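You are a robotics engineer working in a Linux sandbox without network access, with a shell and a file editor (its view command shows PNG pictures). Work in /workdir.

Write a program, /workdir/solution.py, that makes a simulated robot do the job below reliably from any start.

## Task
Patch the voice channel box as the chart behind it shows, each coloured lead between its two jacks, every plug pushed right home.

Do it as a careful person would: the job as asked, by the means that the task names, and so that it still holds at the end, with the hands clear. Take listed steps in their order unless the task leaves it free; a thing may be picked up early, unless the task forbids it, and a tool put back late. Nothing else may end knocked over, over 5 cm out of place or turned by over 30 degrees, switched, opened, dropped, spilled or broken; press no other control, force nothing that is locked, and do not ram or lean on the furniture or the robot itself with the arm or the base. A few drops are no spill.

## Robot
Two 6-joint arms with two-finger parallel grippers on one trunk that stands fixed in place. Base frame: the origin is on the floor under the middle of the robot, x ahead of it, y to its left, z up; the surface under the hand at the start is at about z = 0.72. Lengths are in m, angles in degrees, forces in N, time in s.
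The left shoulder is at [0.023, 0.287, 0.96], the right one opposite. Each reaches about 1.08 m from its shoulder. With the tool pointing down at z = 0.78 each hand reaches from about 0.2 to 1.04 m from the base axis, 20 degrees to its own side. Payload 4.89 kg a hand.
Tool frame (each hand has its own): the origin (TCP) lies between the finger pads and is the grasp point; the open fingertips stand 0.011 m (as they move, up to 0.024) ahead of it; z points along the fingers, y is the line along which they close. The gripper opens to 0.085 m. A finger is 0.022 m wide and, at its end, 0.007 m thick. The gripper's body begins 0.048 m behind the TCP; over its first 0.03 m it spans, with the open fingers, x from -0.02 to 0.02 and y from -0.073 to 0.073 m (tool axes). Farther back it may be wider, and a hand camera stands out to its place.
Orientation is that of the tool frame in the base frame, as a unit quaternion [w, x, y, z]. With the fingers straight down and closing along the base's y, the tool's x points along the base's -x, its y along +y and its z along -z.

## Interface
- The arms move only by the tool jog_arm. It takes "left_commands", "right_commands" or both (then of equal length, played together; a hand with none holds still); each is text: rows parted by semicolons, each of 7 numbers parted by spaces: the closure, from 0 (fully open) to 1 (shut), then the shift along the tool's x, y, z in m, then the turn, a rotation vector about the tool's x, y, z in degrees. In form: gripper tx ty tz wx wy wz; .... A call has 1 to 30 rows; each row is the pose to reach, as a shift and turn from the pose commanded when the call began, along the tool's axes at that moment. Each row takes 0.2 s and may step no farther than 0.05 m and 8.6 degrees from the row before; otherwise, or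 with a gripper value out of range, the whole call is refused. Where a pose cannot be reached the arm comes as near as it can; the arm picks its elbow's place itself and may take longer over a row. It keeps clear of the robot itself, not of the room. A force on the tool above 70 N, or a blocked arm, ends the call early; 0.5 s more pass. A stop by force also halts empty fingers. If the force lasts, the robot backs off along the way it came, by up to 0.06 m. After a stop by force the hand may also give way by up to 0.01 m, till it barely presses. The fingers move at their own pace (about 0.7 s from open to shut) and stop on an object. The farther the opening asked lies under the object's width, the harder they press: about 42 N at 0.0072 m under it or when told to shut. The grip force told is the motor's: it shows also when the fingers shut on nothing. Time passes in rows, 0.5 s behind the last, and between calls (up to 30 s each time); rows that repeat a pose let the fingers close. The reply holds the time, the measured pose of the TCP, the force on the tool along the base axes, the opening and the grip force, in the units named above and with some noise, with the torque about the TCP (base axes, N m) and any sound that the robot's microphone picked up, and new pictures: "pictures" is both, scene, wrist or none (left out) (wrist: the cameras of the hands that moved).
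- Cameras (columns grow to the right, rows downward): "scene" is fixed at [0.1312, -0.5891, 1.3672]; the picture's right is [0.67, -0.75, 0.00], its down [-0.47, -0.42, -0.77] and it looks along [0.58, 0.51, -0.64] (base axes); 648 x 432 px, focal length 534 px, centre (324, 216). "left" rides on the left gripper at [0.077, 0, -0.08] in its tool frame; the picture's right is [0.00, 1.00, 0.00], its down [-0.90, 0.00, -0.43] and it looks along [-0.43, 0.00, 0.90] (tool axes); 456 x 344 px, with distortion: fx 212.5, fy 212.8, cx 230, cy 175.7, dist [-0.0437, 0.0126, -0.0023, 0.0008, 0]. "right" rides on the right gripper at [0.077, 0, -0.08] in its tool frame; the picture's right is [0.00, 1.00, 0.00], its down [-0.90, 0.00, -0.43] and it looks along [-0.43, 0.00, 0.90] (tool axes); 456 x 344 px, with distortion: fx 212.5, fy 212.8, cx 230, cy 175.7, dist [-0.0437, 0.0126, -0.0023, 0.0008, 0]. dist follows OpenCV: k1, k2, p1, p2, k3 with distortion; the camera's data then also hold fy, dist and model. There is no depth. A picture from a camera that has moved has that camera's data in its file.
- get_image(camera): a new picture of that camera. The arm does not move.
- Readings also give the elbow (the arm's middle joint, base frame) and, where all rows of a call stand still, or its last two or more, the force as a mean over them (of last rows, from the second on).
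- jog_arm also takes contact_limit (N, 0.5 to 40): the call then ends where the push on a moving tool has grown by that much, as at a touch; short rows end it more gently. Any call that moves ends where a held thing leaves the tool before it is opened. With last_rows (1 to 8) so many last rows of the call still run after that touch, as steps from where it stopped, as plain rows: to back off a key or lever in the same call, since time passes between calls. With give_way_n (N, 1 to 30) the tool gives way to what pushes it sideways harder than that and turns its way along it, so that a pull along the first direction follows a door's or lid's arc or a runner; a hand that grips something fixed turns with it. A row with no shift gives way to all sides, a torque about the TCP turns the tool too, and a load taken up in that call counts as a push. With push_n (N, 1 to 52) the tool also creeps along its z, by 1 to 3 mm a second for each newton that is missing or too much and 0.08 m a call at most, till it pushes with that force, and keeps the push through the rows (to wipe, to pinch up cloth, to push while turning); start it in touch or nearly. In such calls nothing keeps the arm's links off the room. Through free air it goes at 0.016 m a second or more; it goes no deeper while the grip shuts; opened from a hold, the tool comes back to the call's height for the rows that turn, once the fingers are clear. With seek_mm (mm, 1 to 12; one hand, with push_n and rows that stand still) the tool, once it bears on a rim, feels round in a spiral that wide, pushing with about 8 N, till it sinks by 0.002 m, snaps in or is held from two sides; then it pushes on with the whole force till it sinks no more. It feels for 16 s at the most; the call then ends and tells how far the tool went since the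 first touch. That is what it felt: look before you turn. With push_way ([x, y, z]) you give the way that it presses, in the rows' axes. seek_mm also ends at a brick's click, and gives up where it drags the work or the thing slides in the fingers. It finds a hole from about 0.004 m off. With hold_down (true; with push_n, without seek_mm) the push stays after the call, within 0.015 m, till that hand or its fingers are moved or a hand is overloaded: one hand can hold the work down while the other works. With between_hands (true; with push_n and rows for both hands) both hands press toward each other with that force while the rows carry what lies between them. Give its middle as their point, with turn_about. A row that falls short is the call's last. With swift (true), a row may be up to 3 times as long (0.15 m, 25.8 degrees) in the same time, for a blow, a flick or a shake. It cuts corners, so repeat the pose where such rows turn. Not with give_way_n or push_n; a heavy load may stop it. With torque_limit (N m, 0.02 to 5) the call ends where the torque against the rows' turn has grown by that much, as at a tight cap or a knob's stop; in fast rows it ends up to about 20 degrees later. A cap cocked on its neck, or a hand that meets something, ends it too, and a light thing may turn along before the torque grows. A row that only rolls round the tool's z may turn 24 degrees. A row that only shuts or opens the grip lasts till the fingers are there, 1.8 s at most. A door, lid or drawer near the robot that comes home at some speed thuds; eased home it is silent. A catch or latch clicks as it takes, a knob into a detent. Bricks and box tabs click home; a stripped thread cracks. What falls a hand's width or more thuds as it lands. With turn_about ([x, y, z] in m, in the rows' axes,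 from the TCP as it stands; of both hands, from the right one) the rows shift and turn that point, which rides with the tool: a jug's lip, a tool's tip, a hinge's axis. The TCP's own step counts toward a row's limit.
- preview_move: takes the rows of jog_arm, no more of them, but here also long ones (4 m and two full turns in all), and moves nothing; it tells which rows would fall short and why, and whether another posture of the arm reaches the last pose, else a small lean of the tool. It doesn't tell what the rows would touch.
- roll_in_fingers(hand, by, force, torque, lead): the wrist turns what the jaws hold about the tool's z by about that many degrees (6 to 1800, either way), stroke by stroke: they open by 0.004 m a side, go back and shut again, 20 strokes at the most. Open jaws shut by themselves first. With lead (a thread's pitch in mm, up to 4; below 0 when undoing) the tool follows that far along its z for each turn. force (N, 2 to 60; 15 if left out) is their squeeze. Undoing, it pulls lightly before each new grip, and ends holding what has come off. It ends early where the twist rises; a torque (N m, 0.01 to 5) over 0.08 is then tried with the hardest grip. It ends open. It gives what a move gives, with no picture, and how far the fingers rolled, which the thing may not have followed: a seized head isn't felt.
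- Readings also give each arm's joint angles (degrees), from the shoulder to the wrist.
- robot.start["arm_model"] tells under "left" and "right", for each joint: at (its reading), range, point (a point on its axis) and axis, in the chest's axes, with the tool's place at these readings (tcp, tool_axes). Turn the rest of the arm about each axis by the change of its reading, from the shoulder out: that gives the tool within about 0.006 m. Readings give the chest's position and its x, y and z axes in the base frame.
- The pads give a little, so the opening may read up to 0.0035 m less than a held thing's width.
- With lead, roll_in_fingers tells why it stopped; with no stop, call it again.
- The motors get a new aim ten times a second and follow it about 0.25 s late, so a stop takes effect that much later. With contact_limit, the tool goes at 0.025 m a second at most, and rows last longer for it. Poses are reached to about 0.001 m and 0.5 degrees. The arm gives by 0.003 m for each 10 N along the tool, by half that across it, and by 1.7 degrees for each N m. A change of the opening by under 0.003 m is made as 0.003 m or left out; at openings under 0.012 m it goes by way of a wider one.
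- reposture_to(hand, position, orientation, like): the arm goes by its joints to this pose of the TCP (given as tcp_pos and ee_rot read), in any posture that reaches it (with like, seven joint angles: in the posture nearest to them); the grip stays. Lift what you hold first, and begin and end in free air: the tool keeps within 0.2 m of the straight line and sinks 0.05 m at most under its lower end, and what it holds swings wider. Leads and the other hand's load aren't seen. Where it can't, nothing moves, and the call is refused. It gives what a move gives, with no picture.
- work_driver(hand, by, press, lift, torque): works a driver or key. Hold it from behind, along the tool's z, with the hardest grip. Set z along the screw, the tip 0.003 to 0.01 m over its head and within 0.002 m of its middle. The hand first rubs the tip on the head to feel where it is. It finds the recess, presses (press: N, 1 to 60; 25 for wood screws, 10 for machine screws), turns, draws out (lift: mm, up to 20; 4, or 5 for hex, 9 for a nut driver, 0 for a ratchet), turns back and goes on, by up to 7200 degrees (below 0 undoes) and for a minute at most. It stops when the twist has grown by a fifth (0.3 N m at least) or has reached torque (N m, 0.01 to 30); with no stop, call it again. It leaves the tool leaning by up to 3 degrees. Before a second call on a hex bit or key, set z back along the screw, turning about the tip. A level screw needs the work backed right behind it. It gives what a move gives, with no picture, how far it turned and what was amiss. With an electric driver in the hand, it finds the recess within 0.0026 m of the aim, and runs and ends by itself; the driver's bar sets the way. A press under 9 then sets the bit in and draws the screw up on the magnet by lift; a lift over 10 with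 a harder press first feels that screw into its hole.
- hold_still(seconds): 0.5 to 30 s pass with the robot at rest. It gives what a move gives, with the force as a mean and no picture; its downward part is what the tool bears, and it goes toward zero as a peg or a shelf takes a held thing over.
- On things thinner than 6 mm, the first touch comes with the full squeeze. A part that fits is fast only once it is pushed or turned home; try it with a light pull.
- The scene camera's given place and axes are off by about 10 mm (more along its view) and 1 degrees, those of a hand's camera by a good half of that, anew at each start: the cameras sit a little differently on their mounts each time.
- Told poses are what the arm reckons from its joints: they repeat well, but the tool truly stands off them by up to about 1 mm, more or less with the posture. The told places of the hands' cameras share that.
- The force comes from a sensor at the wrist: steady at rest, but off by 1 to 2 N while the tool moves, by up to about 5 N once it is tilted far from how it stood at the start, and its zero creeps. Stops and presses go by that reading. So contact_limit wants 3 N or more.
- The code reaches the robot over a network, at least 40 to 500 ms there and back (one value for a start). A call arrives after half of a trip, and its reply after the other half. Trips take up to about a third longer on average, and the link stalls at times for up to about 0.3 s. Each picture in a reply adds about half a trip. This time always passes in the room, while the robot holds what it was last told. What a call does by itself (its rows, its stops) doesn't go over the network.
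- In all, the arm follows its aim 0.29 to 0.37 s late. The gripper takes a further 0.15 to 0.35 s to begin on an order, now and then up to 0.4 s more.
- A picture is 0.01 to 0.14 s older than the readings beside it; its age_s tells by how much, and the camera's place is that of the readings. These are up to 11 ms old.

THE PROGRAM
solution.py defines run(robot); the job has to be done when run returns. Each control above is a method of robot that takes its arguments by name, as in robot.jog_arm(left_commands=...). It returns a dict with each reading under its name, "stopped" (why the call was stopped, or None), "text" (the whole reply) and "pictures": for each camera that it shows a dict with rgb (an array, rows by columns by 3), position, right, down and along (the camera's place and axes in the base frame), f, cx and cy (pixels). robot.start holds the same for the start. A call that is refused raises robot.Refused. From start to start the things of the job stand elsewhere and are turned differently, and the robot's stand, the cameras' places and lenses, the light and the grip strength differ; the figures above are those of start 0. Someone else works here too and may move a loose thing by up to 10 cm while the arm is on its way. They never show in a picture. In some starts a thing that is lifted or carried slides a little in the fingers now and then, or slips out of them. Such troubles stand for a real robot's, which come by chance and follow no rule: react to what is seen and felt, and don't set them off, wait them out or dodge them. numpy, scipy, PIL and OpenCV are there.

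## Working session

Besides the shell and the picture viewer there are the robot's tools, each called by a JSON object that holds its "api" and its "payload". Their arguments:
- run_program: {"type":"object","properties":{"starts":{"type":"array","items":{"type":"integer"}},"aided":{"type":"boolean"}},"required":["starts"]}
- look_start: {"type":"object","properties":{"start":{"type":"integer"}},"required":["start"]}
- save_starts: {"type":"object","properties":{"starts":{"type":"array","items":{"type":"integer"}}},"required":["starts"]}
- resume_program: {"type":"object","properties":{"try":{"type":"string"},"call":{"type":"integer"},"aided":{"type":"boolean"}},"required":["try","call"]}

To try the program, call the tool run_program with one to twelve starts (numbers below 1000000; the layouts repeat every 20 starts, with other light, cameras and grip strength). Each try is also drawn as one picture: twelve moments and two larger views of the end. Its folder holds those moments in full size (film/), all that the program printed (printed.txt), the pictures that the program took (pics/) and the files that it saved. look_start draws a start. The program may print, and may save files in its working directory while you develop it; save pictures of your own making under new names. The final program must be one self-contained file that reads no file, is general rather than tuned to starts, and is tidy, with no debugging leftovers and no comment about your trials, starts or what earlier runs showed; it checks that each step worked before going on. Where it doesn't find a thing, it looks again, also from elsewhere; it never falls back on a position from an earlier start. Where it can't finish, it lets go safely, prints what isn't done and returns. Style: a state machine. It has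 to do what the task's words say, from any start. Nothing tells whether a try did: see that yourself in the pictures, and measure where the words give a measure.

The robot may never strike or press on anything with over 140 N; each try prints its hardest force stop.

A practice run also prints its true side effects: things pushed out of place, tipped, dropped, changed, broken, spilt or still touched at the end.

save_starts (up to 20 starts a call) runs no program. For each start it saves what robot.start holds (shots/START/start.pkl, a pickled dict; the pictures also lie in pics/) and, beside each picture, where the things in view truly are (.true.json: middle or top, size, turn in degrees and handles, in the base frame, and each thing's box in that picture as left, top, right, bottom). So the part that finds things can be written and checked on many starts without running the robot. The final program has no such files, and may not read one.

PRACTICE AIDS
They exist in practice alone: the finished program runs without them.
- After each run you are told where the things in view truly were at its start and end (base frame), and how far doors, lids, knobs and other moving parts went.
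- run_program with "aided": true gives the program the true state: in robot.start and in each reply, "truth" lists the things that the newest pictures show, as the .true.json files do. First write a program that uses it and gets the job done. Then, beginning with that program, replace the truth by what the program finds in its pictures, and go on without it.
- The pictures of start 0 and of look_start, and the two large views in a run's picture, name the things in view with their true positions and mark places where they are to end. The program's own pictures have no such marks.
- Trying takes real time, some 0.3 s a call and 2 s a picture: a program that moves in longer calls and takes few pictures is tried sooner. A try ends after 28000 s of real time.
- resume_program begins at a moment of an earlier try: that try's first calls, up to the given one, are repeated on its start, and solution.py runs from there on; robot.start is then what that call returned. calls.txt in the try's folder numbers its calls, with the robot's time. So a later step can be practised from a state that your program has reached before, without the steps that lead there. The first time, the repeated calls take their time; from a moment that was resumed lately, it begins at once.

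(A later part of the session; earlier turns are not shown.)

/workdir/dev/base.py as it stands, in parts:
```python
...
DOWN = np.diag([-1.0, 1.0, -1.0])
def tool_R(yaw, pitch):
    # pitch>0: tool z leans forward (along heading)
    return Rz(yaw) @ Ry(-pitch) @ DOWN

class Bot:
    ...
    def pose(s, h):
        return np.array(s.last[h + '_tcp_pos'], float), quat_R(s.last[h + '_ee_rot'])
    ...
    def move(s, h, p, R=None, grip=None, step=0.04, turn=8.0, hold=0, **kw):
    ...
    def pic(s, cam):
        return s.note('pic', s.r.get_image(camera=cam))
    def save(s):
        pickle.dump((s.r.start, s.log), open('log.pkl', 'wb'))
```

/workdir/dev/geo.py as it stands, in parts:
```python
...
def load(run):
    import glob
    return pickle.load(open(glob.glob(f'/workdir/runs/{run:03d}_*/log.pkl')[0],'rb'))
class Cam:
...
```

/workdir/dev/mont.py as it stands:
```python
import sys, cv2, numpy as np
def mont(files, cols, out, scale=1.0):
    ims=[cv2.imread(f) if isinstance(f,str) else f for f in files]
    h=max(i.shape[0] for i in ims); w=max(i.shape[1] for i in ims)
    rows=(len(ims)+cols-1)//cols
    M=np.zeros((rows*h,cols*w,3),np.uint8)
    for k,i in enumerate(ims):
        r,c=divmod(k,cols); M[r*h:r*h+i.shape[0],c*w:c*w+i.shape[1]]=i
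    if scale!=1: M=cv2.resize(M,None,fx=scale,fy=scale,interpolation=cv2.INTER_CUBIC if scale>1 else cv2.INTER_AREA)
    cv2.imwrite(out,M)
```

View /workdir/dev/z.png

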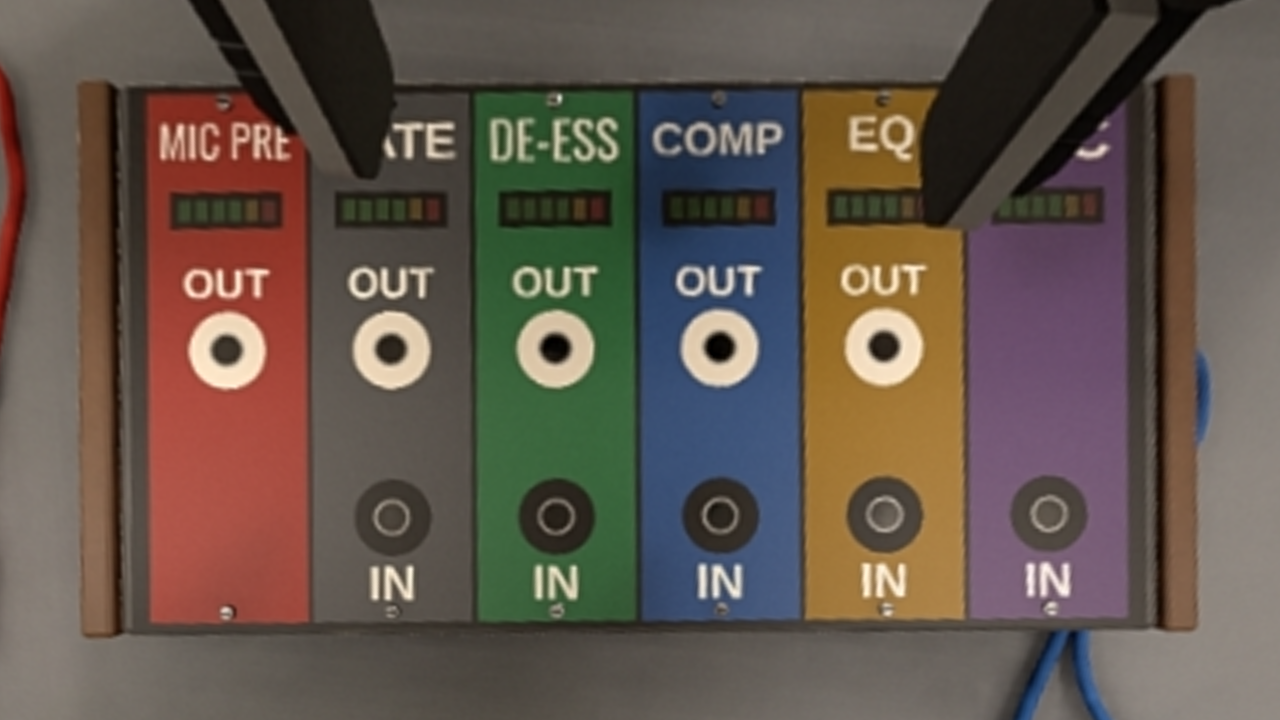

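View /workdir/dev/z2.png

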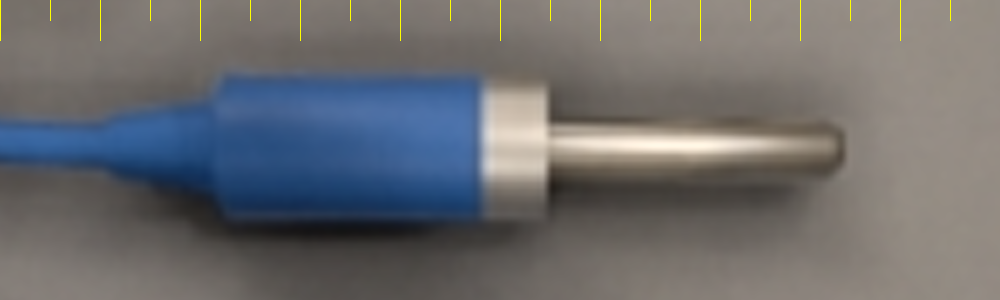

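```bash
cd /workdir/dev; cat >> base.py <<'E'

def look_pose(target, dist, yaw, tilt):
    R = tool_R(yaw, tilt-25.5)
    cam = np.array(target)-R@np.array([-0.43,0,0.903])*dist
    return cam - R@np.array([0.077,0,-0.08]), R
def truth(b, name):
    return [t for t in b.last['truth'] if t['name']==name]
def plug_dir(t):
    a=np.radians(t['yaw']-90); return np.array([np.cos(a),np.sin(a),0])
def jack(box,row,col):
    a=np.radians(box['yaw']); ex=np.array([np.cos(a),np.sin(a),0]); ey=np.array([np.sin(a),-np.cos(a),0])
    return np.array([*box['centre'][:2],0.766])+ex*(col-2.5)*0.041+ey*(-0.003+0.042*row)
E
cat > e2.py <<'E'
def run(robot):
    b = Bot(robot)
    try:
        b.move('right',*look_pose([0.66,0.03,0.75],0.35,0,10),pictures='wrist')
        box=truth(b,'voice channel box')[0]; print(box)
        pl=min(truth(b,'red jumper plug'),key=lambda t:t['centre'][1]); print(pl)
        d=plug_dir(pl); c=np.array(pl['centre']); c[2]=0.7265
        yaw=np.degrees(np.arctan2(-d[1],-d[0]))
        b.move('right',*look_pose([0.55,0.13,0.78],0.30,70,60))
        a=45
        R=tool_R(yaw,-a)
        corner=np.array([-0.011,0,0.0235])
        g=c-0.016*d; g[2]=0.7215
        p=g-R@corner
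        b.move('left',p+[0,0,0.08],R,grip=0.7,pictures='wrist')
        b.move('left',p+[0,0,0.01],R,pictures='wrist')
        b.move('left',p-[0,0,0.01],R,step=0.002,contact_limit=4)
        pt=b.pose('left')[0]; print('touch',pt-p)
        p[2]=pt[2]+0.0015
        b.move('left',p,R,hold=1)
        b.move('left',p,R,grip=1,hold=3,pictures='wrist'); b.pic('right')
        p,R=b.cmd['left']
        tip=R.T@(c+0.035*d-p); ax=R.T@d; print('tip in tool',tip)
        b.move('left',p+[0,0,0.08],R,pictures='both'); b.pic('right')
        J=jack(box,0,0)
        R2=tool_R(box['yaw']+90,90-a)
        b.move('left',c+[0,0,0.10]-R2@tip,R2,pictures='both'); b.pic('right')
        b.move('right',*look_pose(J+[0,0,0.02],0.22,80,65))
        b.move('left',J+[0,0,0.03]-R2@tip,R2,pictures='both'); b.pic('right')
        b.move('left',J+[0,0,0.003]-R2@tip,R2,pictures='wrist'); b.pic('right')
        print(truth(b,'red jumper plug'),J)
        b.move('left',b.cmd['left'][0],R2,hold=4,push_n=20,seek_mm=4,push_way=list(ax),pictures='both'); b.pic('right')
        print(truth(b,'red jumper plug'),J)
        b.move('left',b.cmd['left'][0],R2,grip=0.7,hold=2)
        b.move('left',b.cmd['left'][0]-R2[:,2]*0.1,R2,pictures='both'); b.pic('right')
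        print(truth(b,'red jumper plug'),J)
    finally:
        b.save()
E
cat base.py e2.py > ../solution.py
cat > show.py <<'E'
import sys,glob,os
from mont import *
run=int(sys.argv[1]); d=glob.glob(f'/workdir/runs/{run:03d}_*')[0]+'/pics/'
cam=sys.argv[2]; sel=eval(sys.argv[3]) if len(sys.argv)>3 else slice(None)
cols=int(sys.argv[4]) if len(sys.argv)>4 else 4; sc=float(sys.argv[5]) if len(sys.argv)>5 else 1
fs=sorted(f for f in glob.glob(d+'*.png') if any(c in os.path.basename(f) for c in cam.split(',')))
fs=fs[sel] if isinstance(sel,slice) else [f for f in fs if int(os.path.basename(f).split('_')[0]) in sel]
ims=[]
for f in fs:
    i=cv2.imread(f)
    if 'scene' not in f: i=np.ascontiguousarray(i[::-1,::-1])
    elif ',' in cam: i=cv2.resize(i,(456,304),interpolation=cv2.INTER_AREA)
    cv2.putText(i,os.path.basename(f)[:-4],(3,14),0,0.5,(0,255,255),1); ims.append(i)
mont(ims,cols,'/workdir/dev/z.png',sc); print(len(ims))
E
```

```text
(no output)
```

{"api": "run_program", "payload": {"starts": [18], "aided": true}}

```text
start 18: the program ran to its end; ended at 33 s after 22 calls; force stops 0; side effects: none; picture: runs/003_start18/film.png
truly, at the start (base frame, m): red jumper lead middle [0.588, 0.215, 0.723]; red jumper plug middle [0.484, 0.163, 0.727], turned -72.0 degrees; red jumper plug middle [0.473, 0.198, 0.727], turned -72.0 degrees; yellow jumper lead middle [0.723, -0.372, 0.723]; yellow jumper plug middle [0.627, -0.307, 0.727], turned -116.0 degrees; yellow jumper plug middle [0.61, -0.339, 0.727], turned -116.0 degrees; white jumper lead middle [0.597, 0.324, 0.723]; white jumper plug middle [0.492, 0.273, 0.727], turned -73.0 degrees; white jumper plug middle [0.481, 0.308, 0.727], turned -73.0 degrees; blue jumper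 lead middle [0.638, -0.13, 0.723]; blue jumper plug middle [0.528, -0.095, 0.727], turned -77.0 degrees; blue jumper plug middle [0.536, -0.13, 0.727], turned -77.0 degrees; low diffuser block middle [0.585, 0.425, 0.747], turned -87.0 degrees; low diffuser block middle [0.66, 0.425, 0.747], turned -88.0 degrees; tall diffuser block middle [0.735, 0.425, 0.772], turned -94.0 degrees; medium diffuser block middle [0.66, 0.5, 0.76], turned -87.0 degrees
truly, at the end (base frame, m): red jumper lead middle [0.746, 0.168, 0.773]; red jumper plug middle [0.719, 0.116, 0.772], turned -85.0 degrees; red jumper plug middle [0.615, 0.183, 0.727], turned -91.0 degrees; yellow jumper lead middle [0.723, -0.372, 0.723]; yellow jumper plug middle [0.61, -0.339, 0.727], turned -116.0 degrees; white jumper lead middle [0.597, 0.324, 0.723]; white jumper plug middle [0.492, 0.273, 0.727], turned -73.0 degrees; white jumper plug middle [0.481, 0.308, 0.727], turned -73.0 degrees; blue jumper lead middle [0.638, -0.13, 0.723]; blue jumper plug middle [0.528, -0.095, 0.727], turned -77.0 degrees; blue jumper plug middle [0.536, -0.13, 0.727], turned -77.0 degrees; voice channel box middle [0.727, 0.014, 0.743], turned -84.0 degrees; voice chain chart middle [0.934, 0.023, 0.853], turned -91.0 degrees; low diffuser block middle [0.66, 0.425, 0.747], turned -88.0 degrees; low diffuser block middle [0.585, 0.425, 0.747], turned -87.0 degrees; tall diffuser block middle [0.735, 0.425, 0.772], turned -94.0 degrees
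, 'tilt': 1, 'foot_top_z': [0.769, 0.84]}, {'name': 'red jumper plug', 'centre': [0.614, 0.184, 0.728], 'size': [0.013, 0.013, 0.071], 'yaw': -111.0, 'tilt': 81, 'foot_top_z': [0.714, 0.742]}] [0.7192694  0.11625208 0.766     ]
[18] left t=30.4 [0.6984 0.1135 0.794 ] err 34.9mm 5.88deg F [0.3, 0.3, -0.4] open 0.0133 30.1 q [21.9, 49.5, 0.0, 108.0, 204.7, 111.3, 17.0] stopped in row 5 (left hand): it sank and bears again, or is held from two sides; the commanded pose is now the measured one
clock: 30.4
left_tcp_pos: [0.6984, 0.1135, 0.794]
left_ee_rot: [0.427, -0.036, 0.903, 0.029]
left_force: [0.3, 0.3, -0.4]
left_mean force: [-1.15, 0.54, 6.25]
left_torque: [0.09, -0.28, 0.01]
left_opening: 0.0133
left_gripper_force: 30.1
left_joint angles: [21.9, 49.5, 0.0, 108.0, 204.7, 111.3, 17.0]
left_elbow: [0.3569, 0.2928, 1.236]
right_tcp_pos: [0.7039, 0.0278, 0.8669]
right_ee_rot: [0.259, -0.605, 0.722, 0.214]
right_force: [1.0, -0.2, -0.4]
right_mean force: [1.3, -1.29, -2.16]
right_torque: [0.03, 0.12, 0.11]
right_opening: 0.0853
right_gripper_force: 0.0
right_joint angles: [14.4, 41.3, 0.0, 89.8, 150.1, 54.9, -59.5]
right_elbow: [0.3299, -0.3428, 1.279]
left joints allow a turn about the tool's z of: [190.0, -150.0]
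the left tool went since the first touch: [-0.0008, -0.001, -0.0305]
chest position: [-0.0003, -0.0, 0.9601]
chest axes: [[1.0, 0.0, 0.0], [0.0, 1.0, 0.0], [0.0, 0.0, 1.0]]
heard: snap
stopped in row 5 (left hand): it sank and bears again, or is held from two sides; the commanded pose is now the measured one
[{'name': 'red jumper plug', 'centre': [0.719, 0.116, 0.772], 'size': [0.013, 0.013, 0.071], 'yaw': -85.0, 'tilt': 1, 'foot_top_z': [0.736, 0.807]}, {'name': 'red jumper plug', 'centre': [0.615, 0.183, 0.727], 'size': [0.013, 0.013, 0.071], 'yaw': -91.0, 'tilt': 90, 'foot_top_z': [0.718, 0.736]}] [0.7192694  0.11625208 0.766     ]
[20] left t=31.9 [0.6982 0.1142 0.794 ] err 0.7mm 0.13deg F [0.2, -0.3, -1.5] open 0.0252 0.0 q [21.0, 46.6, 0.0, 107.8, 196.1, 108.6, 19.8] None
[21] left t=33.2 [0.628  0.1061 0.8652] err 0.5mm 0.26deg F [0.0, -0.2, -1.5] open 0.0252 0.1 q [24.8, 33.6, 0.0, 117.6, 192.0, 111.1, 22.8] None
[{'name': 'red jumper plug', 'centre': [0.719, 0.116, 0.772], 'size': [0.013, 0.013, 0.071], 'yaw': -85.0, 'tilt': 0, 'foot_top_z': [0.736, 0.807]}, {'name': 'red jumper plug', 'centre': [0.615, 0.183, 0.727], 'size': [0.013, 0.013, 0.071], 'yaw': -91.0, 'tilt': 90, 'foot_top_z': [0.718, 0.736]}] [0.7192694  0.11625208 0.766     ]
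```

```bash
cd /workdir/dev; grep -E '^\[[0-9]+\]|^touch|^tip' ../runs/003_start18/printed.txt | cut -c1-220; python3 show.py 3 left,right 'slice(2,None)' 4
```

```text
[1] right t=2.3 [0.6525 0.03   0.9973] err 0.3mm 0.10deg F [0.2, 0.0, 0.2] open 0.0853 0.0 q [24.7, 44.1, 0.0, 47.4, 77.5, 83.7, 24.0] None
[2] right t=5.2 [ 0.498  -0.012   0.9083] err 0.6mm 0.21deg F [0.8, 0.0, -0.3] open 0.0853 0.0 q [19.4, 16.1, 0.0, 124.0, 163.9, 64.2, -45.0] None
[3] left t=7.5 [0.5069 0.1705 0.8257] err 0.8mm 0.17deg F [1.3, 0.4, 1.1] open 0.0256 0.1 q [5.8, 35.2, 0.0, 93.0, 85.7, 73.5, 17.3] None
[4] left t=8.6 [0.5074 0.1708 0.7557] err 0.3mm 0.27deg F [0.8, 0.0, 2.3] open 0.0256 0.1 q [5.8, 41.7, 0.0, 94.5, 93.6, 73.4, 17.2] None
[5] left t=11.0 [0.5077 0.1707 0.7444] err 8.5mm 0.05deg F [1.0, 0.4, 1.9] open 0.0256 0.1 q [5.8, 42.8, 0.0, 94.7, 95.0, 73.4, 17.3] stopped in row 9 (left hand): the force on the tool changed by as much as was asked; t
touch [ 7.68643397e-05  2.43779372e-05 -1.49518395e-03]
[6] left t=12.1 [0.5075 0.1709 0.7455] err 0.5mm 0.05deg F [0.8, 0.8, 1.4] open 0.0256 0.3 q [5.8, 42.6, 0.0, 94.8, 94.9, 73.4, 17.3] None
[7] left t=14.2 [0.5075 0.1709 0.7456] err 0.4mm 0.05deg F [1.4, 0.6, 1.5] open 0.0133 30.0 q [5.8, 42.6, 0.0, 94.8, 94.9, 73.4, 17.3] None
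tip in tool [2.85945743e-02 2.64420454e-17 5.60303174e-02]
[9] left t=15.5 [0.5065 0.1707 0.8259] err 1.1mm 0.05deg F [0.8, 0.2, 0.8] open 0.0133 30.0 q [5.8, 35.1, 0.0, 93.2, 85.9, 73.4, 17.3] None
[11] left t=18.8 [0.4644 0.1615 0.8866] err 0.7mm 0.14deg F [-0.1, -0.2, -1.8] open 0.0133 30.1 q [28.0, 18.0, 0.0, 142.9, 200.6, 113.3, 25.6] None
[13] right t=20.9 [0.703  0.0278 0.8666] err 1.1mm 0.35deg F [0.4, 0.1, -0.4] open 0.0853 0.2 q [14.4, 41.3, 0.0, 89.7, 149.7, 54.8, -59.7] None
[14] left t=23.0 [0.6998 0.1145 0.856 ] err 0.4mm 0.14deg F [-0.1, 0.2, -1.5] open 0.0133 29.8 q [21.0, 39.0, 0.0, 108.2, 188.8, 108.9, 19.9] None
[16] left t=24.1 [0.6994 0.1145 0.8293] err 0.8mm 0.28deg F [-0.6, 1.4, 0.3] open 0.0133 29.7 q [20.9, 42.1, 0.0, 108.3, 192.1, 108.4, 19.9] None
[18] left t=30.4 [0.6984 0.1135 0.794 ] err 34.9mm 5.88deg F [0.3, 0.3, -0.4] open 0.0133 30.1 q [21.9, 49.5, 0.0, 108.0, 204.7, 111.3, 17.0] stopped in row 5 (left hand): it sank and bears again, or is held from two sid
[20] left t=31.9 [0.6982 0.1142 0.794 ] err 0.7mm 0.13deg F [0.2, -0.3, -1.5] open 0.0252 0.0 q [21.0, 46.6, 0.0, 107.8, 196.1, 108.6, 19.8] None
[21] left t=33.2 [0.628  0.1061 0.8652] err 0.5mm 0.26deg F [0.0, -0.2, -1.5] open 0.0252 0.1 q [24.8, 33.6, 0.0, 117.6, 192.0, 111.1, 22.8] None
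17
```

View /workdir/dev/z.png

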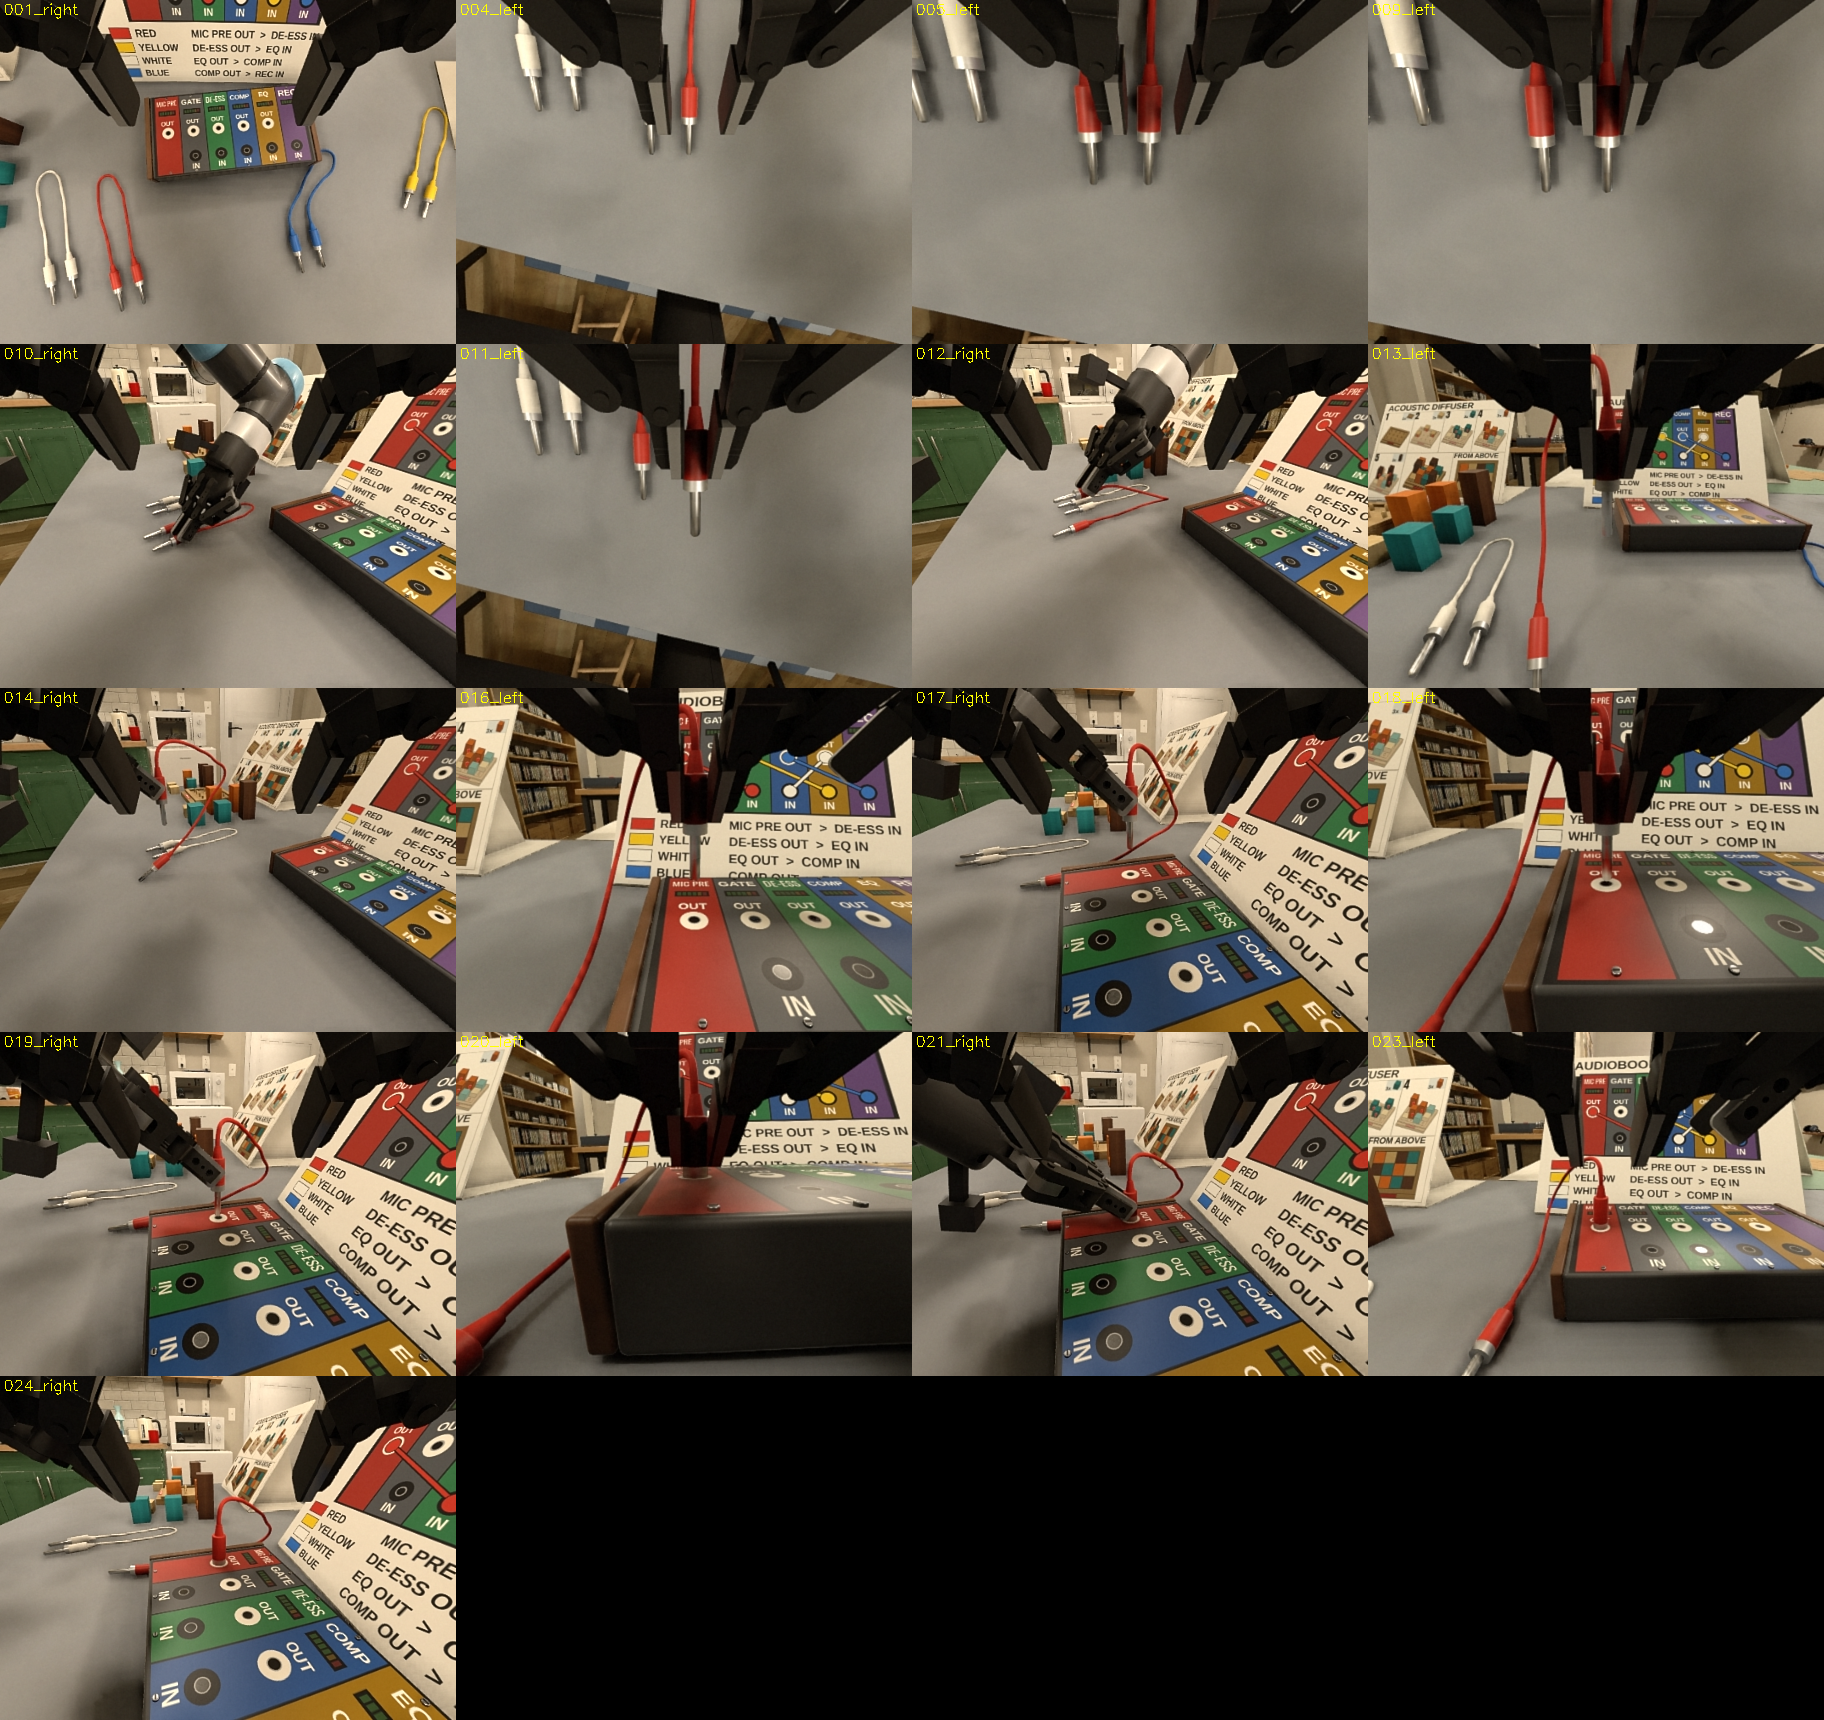

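```bash
cd /workdir/dev; sed -i 's/                print(rep\[.text.\])/                print("   ",{k:v for k,v in rep.items() if k in ("heard",) or "went" in k})/' base.py; cat > e3.py <<'E'
def run(robot):
    b = Bot(robot)
    try:
        p,R=b.cmd['left']; p=p.copy()
        p[:2]=[0.6994,0.1145]
        for off in [(0,0),(0,1),(0,2),(0,3),(0,-1),(0,-2),(0,-3),(1,0),(2,0),(3,0),(-1,0),(-2,0),(-3,0),(-4,0)]:
            q=p+np.array([*off,0])*1e-3
            b.move('left',q,R,hold=1)
            r=b.move('left',q-[0,0,0.018],R,step=0.002,contact_limit=5)
            print('OFF',off,np.round((b.pose('left')[0]-p)*1e3,1),r['left_force'],r['left_torque'])
            b.move('left',q,R)
        q=p+[-0.001,-0.001,0]
        b.move('left',q,R,hold=1,pictures='wrist')
        for dz in (10,20,26,29,31,32,33,34,35,36,37,38,39):
            r=b.move('left',q-[0,0,dz*1e-3],R,step=0.003,hold=2)
            print('DZ',dz,np.round((b.pose('left')[0]-p)*1e3,1),r['left_mean force'],r['left_torque'],r.get('heard'))
        b.pic('left');b.pic('right')
        print([t for t in b.last['truth'] if t['name']=='red jumper plug'])
        for dz in (36,35,34,33,32,31,30,29,28,26,22):
            r=b.move('left',q-[0,0,dz*1e-3],R,step=0.003,hold=2)
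            print('UP',dz,np.round((b.pose('left')[0]-p)*1e3,1),r['left_mean force'],r['left_torque'],r.get('heard'))
        b.pic('left');b.pic('right')
    finally:
        b.save()
E
cat base.py e3.py > ../solution.py; ls ../runs
```

```text
002_start3
003_start18
```

{"api": "resume_program", "payload": {"try": "003_start18", "call": 16, "aided": true}}

```text
start 18: the program ran to its end; ended at 113 s after 71 calls; force stops 0; side effects: jumper red a is still touched; picture: runs/004_start18/film.png
truly, at the start (base frame, m): red jumper lead middle [0.588, 0.215, 0.723]; red jumper plug middle [0.484, 0.163, 0.727], turned -72.0 degrees; red jumper plug middle [0.473, 0.198, 0.727], turned -72.0 degrees; yellow jumper lead middle [0.723, -0.372, 0.723]; yellow jumper plug middle [0.627, -0.307, 0.727], turned -116.0 degrees; yellow jumper plug middle [0.61, -0.339, 0.727], turned -116.0 degrees; white jumper lead middle [0.597, 0.324, 0.723]; white jumper plug middle [0.492, 0.273, 0.727], turned -73.0 degrees; white jumper plug middle [0.481, 0.308, 0.727], turned -73.0 degrees; blue jumper lead middle [0.638, -0.13, 0.723]; blue jumper plug middle [0.528, -0.095, 0.727], turned -77.0 degrees; blue jumper plug middle [0.536, -0.13, 0.727], turned -77.0 degrees; low diffuser block middle [0.585, 0.425, 0.747], turned -87.0 degrees; low diffuser block middle [0.66, 0.425, 0.747], turned -88.0 degrees; tall diffuser block middle [0.735, 0.425, 0.772], turned -94.0 degrees; medium diffuser block middle [0.66, 0.5, 0.76], turned -87.0 degrees
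truly, at the end (base frame, m): red jumper lead middle [0.744, 0.168, 0.78]; red jumper plug middle [0.717, 0.116, 0.781], turned -84.0 degrees; red jumper plug middle [0.615, 0.183, 0.727], turned -94.0 degrees; yellow jumper lead middle [0.723, -0.372, 0.723]; yellow jumper plug middle [0.61, -0.339, 0.727], turned -116.0 degrees; white jumper lead middle [0.597, 0.324, 0.723]; white jumper plug middle [0.492, 0.273, 0.727], turned -73.0 degrees; white jumper plug middle [0.481, 0.308, 0.727], turned -73.0 degrees; blue jumper lead middle [0.638, -0.13, 0.723]; blue jumper plug middle [0.528, -0.095, 0.727], turned -77.0 degrees; blue jumper plug middle [0.536, -0.13, 0.727], turned -77.0 degrees; voice channel box middle [0.727, 0.014, 0.743], turned -84.0 degrees; voice chain chart middle [0.934, 0.023, 0.853], turned -91.0 degrees; tall diffuser block middle [0.735, 0.425, 0.772], turned -94.0 degrees; low diffuser block middle [0.66, 0.425, 0.747], turned -88.0 degrees; low diffuser block middle [0.585, 0.425, 0.747], turned -87.0 degrees
e': [0.013, 0.013, 0.071], 'yaw': -91.0, 'tilt': 90, 'foot_top_z': [0.718, 0.736]}]
[59] left t=98.3 [0.699  0.1137 0.7949] err 1.5mm 0.50deg F [2.4, 5.2, 32.7] open 0.0133 29.9 q [21.1, 46.7, 0.0, 107.5, 196.1, 108.9, 20.3] None
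UP 36 [ -0.4  -0.8 -34.6] [2.52, 4.96, 32.47] [0.28, -0.7, 0.08] None
[60] left t=99.6 [0.699  0.1137 0.7949] err 0.7mm 0.50deg F [2.8, 5.0, 31.6] open 0.0133 29.9 q [21.1, 46.7, 0.0, 107.5, 196.1, 108.9, 20.3] None
UP 35 [ -0.4  -0.8 -34.6] [2.67, 4.9, 31.64] [0.27, -0.7, 0.09] None
[61] left t=100.9 [0.699  0.1137 0.7949] err 0.9mm 0.43deg F [2.9, 4.7, 29.6] open 0.0133 30.0 q [21.1, 46.7, 0.0, 107.5, 196.0, 108.8, 20.3] None
UP 34 [ -0.4  -0.8 -34.6] [2.92, 4.76, 29.62] [0.29, -0.69, 0.12] None
[62] left t=102.2 [0.6991 0.1137 0.7949] err 1.8mm 0.43deg F [2.7, 4.8, 27.8] open 0.0133 29.7 q [21.1, 46.6, 0.0, 107.5, 195.8, 108.8, 20.3] None
UP 33 [ -0.3  -0.8 -34.6] [3.02, 4.63, 27.59] [0.26, -0.68, 0.08] None
[63] left t=103.5 [0.6991 0.1137 0.7949] err 2.7mm 0.34deg F [2.9, 4.4, 25.5] open 0.0133 29.9 q [21.0, 46.6, 0.0, 107.5, 195.7, 108.7, 20.3] None
UP 32 [ -0.3  -0.8 -34.6] [3.19, 4.43, 25.47] [0.27, -0.66, 0.1] None
[64] left t=104.8 [0.6992 0.1137 0.7949] err 3.7mm 0.34deg F [3.3, 4.1, 23.5] open 0.0133 29.6 q [21.1, 46.5, 0.0, 107.5, 195.5, 108.7, 20.2] None
UP 31 [ -0.2  -0.8 -34.6] [3.31, 4.33, 23.38] [0.2, -0.59, 0.13] None
[65] left t=106.1 [0.6992 0.1137 0.795 ] err 4.6mm 0.26deg F [3.6, 4.2, 21.7] open 0.0133 29.6 q [21.0, 46.5, 0.0, 107.5, 195.4, 108.7, 20.1] None
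    {}
UP 30 [ -0.2  -0.8 -34.5] [3.52, 4.11, 21.46] [0.21, -0.56, 0.1] None
[66] left t=107.6 [0.6992 0.1139 0.7952] err 5.4mm 0.89deg F [7.8, 3.7, 10.1] open 0.0133 30.0 q [20.8, 46.0, 0.0, 107.6, 194.4, 108.0, 20.0] None
    {}
UP 29 [ -0.2  -0.6 -34.3] [7.63, 3.58, 10.0] [0.14, -0.46, 0.01] None
[67] left t=109.3 [0.6988 0.1137 0.7953] err 6.2mm 0.90deg F [8.8, 3.9, -1.8] open 0.0133 30.1 q [21.0, 46.0, 0.0, 107.5, 194.2, 108.4, 20.1] None
    {}
UP 28 [ -0.6  -0.8 -34.2] [8.91, 3.99, -1.84] [0.17, -0.3, 0.05] None
[68] left t=111.0 [0.6974 0.1137 0.7972] err 6.4mm 1.07deg F [5.2, 2.2, -13.6] open 0.0133 30.2 q [20.8, 45.5, 0.0, 108.0, 194.3, 107.8, 20.0] None
    {}
UP 26 [ -2.   -0.8 -32.3] [5.3, 2.39, -13.53] [0.17, 0.05, 0.05] None
[69] left t=112.9 [0.6969 0.1136 0.8045] err 3.4mm 0.66deg F [2.8, 1.2, -20.1] open 0.0133 29.5 q [21.1, 44.9, 0.0, 108.0, 194.0, 108.7, 19.9] None
UP 22 [ -2.5  -0.9 -25. ] [2.96, 0.8, -19.86] [0.23, 0.11, 0.01] None
```

```bash
cd /workdir/dev; ls ../runs; grep -E '^OFF|^DZ|^UP|Error' ../runs/004*/printed.txt | cut -c1-220
```

```text
002_start3
003_start18
004_start18
OFF (0, 0) [-0.3  0.5 -5.5] [-1.0, 1.8, -2.3] [-0.01, -0.24, -0.17]
OFF (0, 1) [ 0.5  0.3 -5.9] [-1.6, 0.6, -1.5] [-0.13, -0.24, -0.23]
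OFF (0, 2) [ 0.6  1.6 -4.3] [-0.4, -1.1, -1.3] [0.0, -0.18, -0.06]
OFF (0, 3) [-0.3  3.1 -3.4] [0.6, -0.1, -0.9] [0.01, -0.12, -0.06]
OFF (0, -1) [ 0.1 -0.2 -6.2] [-0.4, 1.0, -1.4] [0.0, -0.12, -0.12]
OFF (0, -2) [-0.6 -1.9 -4. ] [-0.4, 0.7, -0.9] [0.03, -0.12, -0.07]
OFF (0, -3) [-0.2 -3.8 -3.1] [-0.6, 1.5, -0.1] [-0.07, -0.07, -0.13]
OFF (1, 0) [ 1.8 -0.3 -4.8] [-0.2, 0.5, -1.4] [-0.01, -0.18, -0.07]
OFF (2, 0) [ 1.2 -0.1 -5.1] [-0.2, -0.4, -1.4] [0.09, -0.13, 0.01]
OFF (3, 0) [ 3.3  0.3 -3.6] [-0.2, 0.2, -1.4] [0.04, -0.16, -0.05]
OFF (-1, 0) [-0.8  0.1 -6.2] [0.2, -0.3, -1.9] [0.11, -0.14, 0.01]
OFF (-2, 0) [-1.7  0.1 -6.7] [-0.2, 0.2, -1.8] [0.05, -0.17, -0.04]
OFF (-3, 0) [-2.6 -0.7 -4.6] [1.7, -0.5, -2.0] [0.11, -0.36, 0.0]
OFF (-4, 0) [-4.5  0.7 -3.2] [0.4, 0.0, -0.7] [0.05, -0.1, 0.01]
DZ 10 [-1.6 -1.  -9.9] [0.59, 1.89, -0.78] [0.05, -0.11, -0.03] None
DZ 20 [ -1.7  -1.  -14.2] [-2.55, 5.91, 9.65] [-0.16, 0.04, -0.09] None
DZ 26 [ -0.8  -0.8 -23.4] [-1.42, 6.34, 15.3] [-0.16, -0.23, -0.12] None
DZ 29 [ -0.2  -1.3 -28.4] [-0.09, 3.31, 9.92] [0.13, -0.24, 0.08] None
DZ 31 [ -0.2  -1.1 -30.7] [-0.62, 2.02, 9.14] [0.08, -0.22, 0.01] None
DZ 32 [ -0.3  -1.1 -33. ] [1.91, 1.25, 8.93] [0.08, -0.33, -0.01] snap
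DZ 33 [ -0.2  -1.1 -33.1] [-0.34, 1.61, 9.47] [0.09, -0.23, 0.0] None
DZ 34 [ -0.3  -1.  -33.1] [1.71, 1.21, 10.18] [0.07, -0.3, 0.0] None
DZ 35 [ -0.3  -1.1 -33.1] [-0.91, 1.87, 12.8] [0.14, -0.29, 0.06] None
DZ 36 [ -0.3  -1.1 -33.2] [-1.23, 2.09, 14.71] [0.11, -0.26, 0.03] None
DZ 37 [ -0.3  -1.1 -33.2] [-1.4, 2.36, 16.79] [0.14, -0.32, 0.05] None
DZ 38 [ -0.4  -1.1 -33.3] [-1.61, 2.6, 18.78] [0.13, -0.28, 0.05] None
DZ 39 [ -0.4  -0.8 -33.4] [0.16, 3.42, 29.47] [0.25, -0.57, 0.09] None
UP 36 [ -0.4  -0.8 -34.6] [2.52, 4.96, 32.47] [0.28, -0.7, 0.08] None
UP 35 [ -0.4  -0.8 -34.6] [2.67, 4.9, 31.64] [0.27, -0.7, 0.09] None
UP 34 [ -0.4  -0.8 -34.6] [2.92, 4.76, 29.62] [0.29, -0.69, 0.12] None
UP 33 [ -0.3  -0.8 -34.6] [3.02, 4.63, 27.59] [0.26, -0.68, 0.08] None
UP 32 [ -0.3  -0.8 -34.6] [3.19, 4.43, 25.47] [0.27, -0.66, 0.1] None
UP 31 [ -0.2  -0.8 -34.6] [3.31, 4.33, 23.38] [0.2, -0.59, 0.13] None
UP 30 [ -0.2  -0.8 -34.5] [3.52, 4.11, 21.46] [0.21, -0.56, 0.1] None
UP 29 [ -0.2  -0.6 -34.3] [7.63, 3.58, 10.0] [0.14, -0.46, 0.01] None
UP 28 [ -0.6  -0.8 -34.2] [8.91, 3.99, -1.84] [0.17, -0.3, 0.05] None
UP 26 [ -2.   -0.8 -32.3] [5.3, 2.39, -13.53] [0.17, 0.05, 0.05] None
UP 22 [ -2.5  -0.9 -25. ] [2.96, 0.8, -19.86] [0.23, 0.11, 0.01] None
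```

```bash
cd /workdir/dev; python3 -c "
from geo import *
start,log=load(3)
print([t for t in log[-1][1]['truth'] if 'chart' in t['name']])
for t,r in log:
    for x in r.get('truth',[]):
        if 'chart' in x['name']: print(x); break
    else: continue
    break
"
cat > e4.py <<'E'
def run(robot):
    b = Bot(robot)
    try:
        b.move('left',[0.40,0.42,1.08],DOWN)
        b.move('right',*look_pose([0.58,-0.28,0.72],0.38,0,5),pictures='wrist')
        b.move('right',*look_pose([0.62,0.0,0.72],0.40,0,10),pictures='wrist')
        bx=truth(b,'voice channel box')
        if not bx:
            b.move('right',*look_pose([0.70,0.0,0.72],0.36,0,10),pictures='wrist'); bx=truth(b,'voice channel box')
        box=bx[0]; c=np.array([*box['centre'][:2],0.766]); y=box['yaw']+90
        for h,s in (('right',-1),('left',1)):
            if h=='left':
                b.move('right',[0.40,-0.42,1.08],DOWN)
                b.move('left',*look_pose([0.58,0.28,0.72],0.38,0,5),pictures='wrist')
                b.move('left',*look_pose([0.55,0.0,0.72],0.40,0,0),pictures='wrist')
            for dist,yaw,tilt in ((0.22,0,5),(0.22,35,25),(0.22,-35,25),(0.24,0,50)):
                b.move(h,*look_pose(c,dist,y+yaw,tilt),pictures='wrist')
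            b.move(h,*look_pose(c+[0.2,0,0.02],0.36,0,55),pictures='wrist')
            for col in (('blue','yellow') if h=='right' else ('red','white')):
                pl=[t for _,r in b.log for t in r.get('truth',[]) if t['name']==col+' jumper plug'][-1]
                b.move(h,*look_pose(pl['centre'],0.24,0,10),pictures='wrist')
                b.move(h,*look_pose(pl['centre'],0.24,0,35),pictures='wrist')
    finally:
        b.save()
E
cat base.py e4.py | grep -v "print('\[%d\]" > ../solution.py
```

```text
[{'name': 'voice chain chart', 'centre': [0.934, 0.023, 0.853], 'size': [0.42, 0.193, 0.265], 'yaw': -91.0, 'tilt': 0, 'foot_top_z': [0.72, 0.985]}]
{'name': 'voice chain chart', 'centre': [0.934, 0.023, 0.853], 'size': [0.42, 0.193, 0.265], 'yaw': -91.0, 'tilt': 0, 'foot_top_z': [0.72, 0.985]}
```

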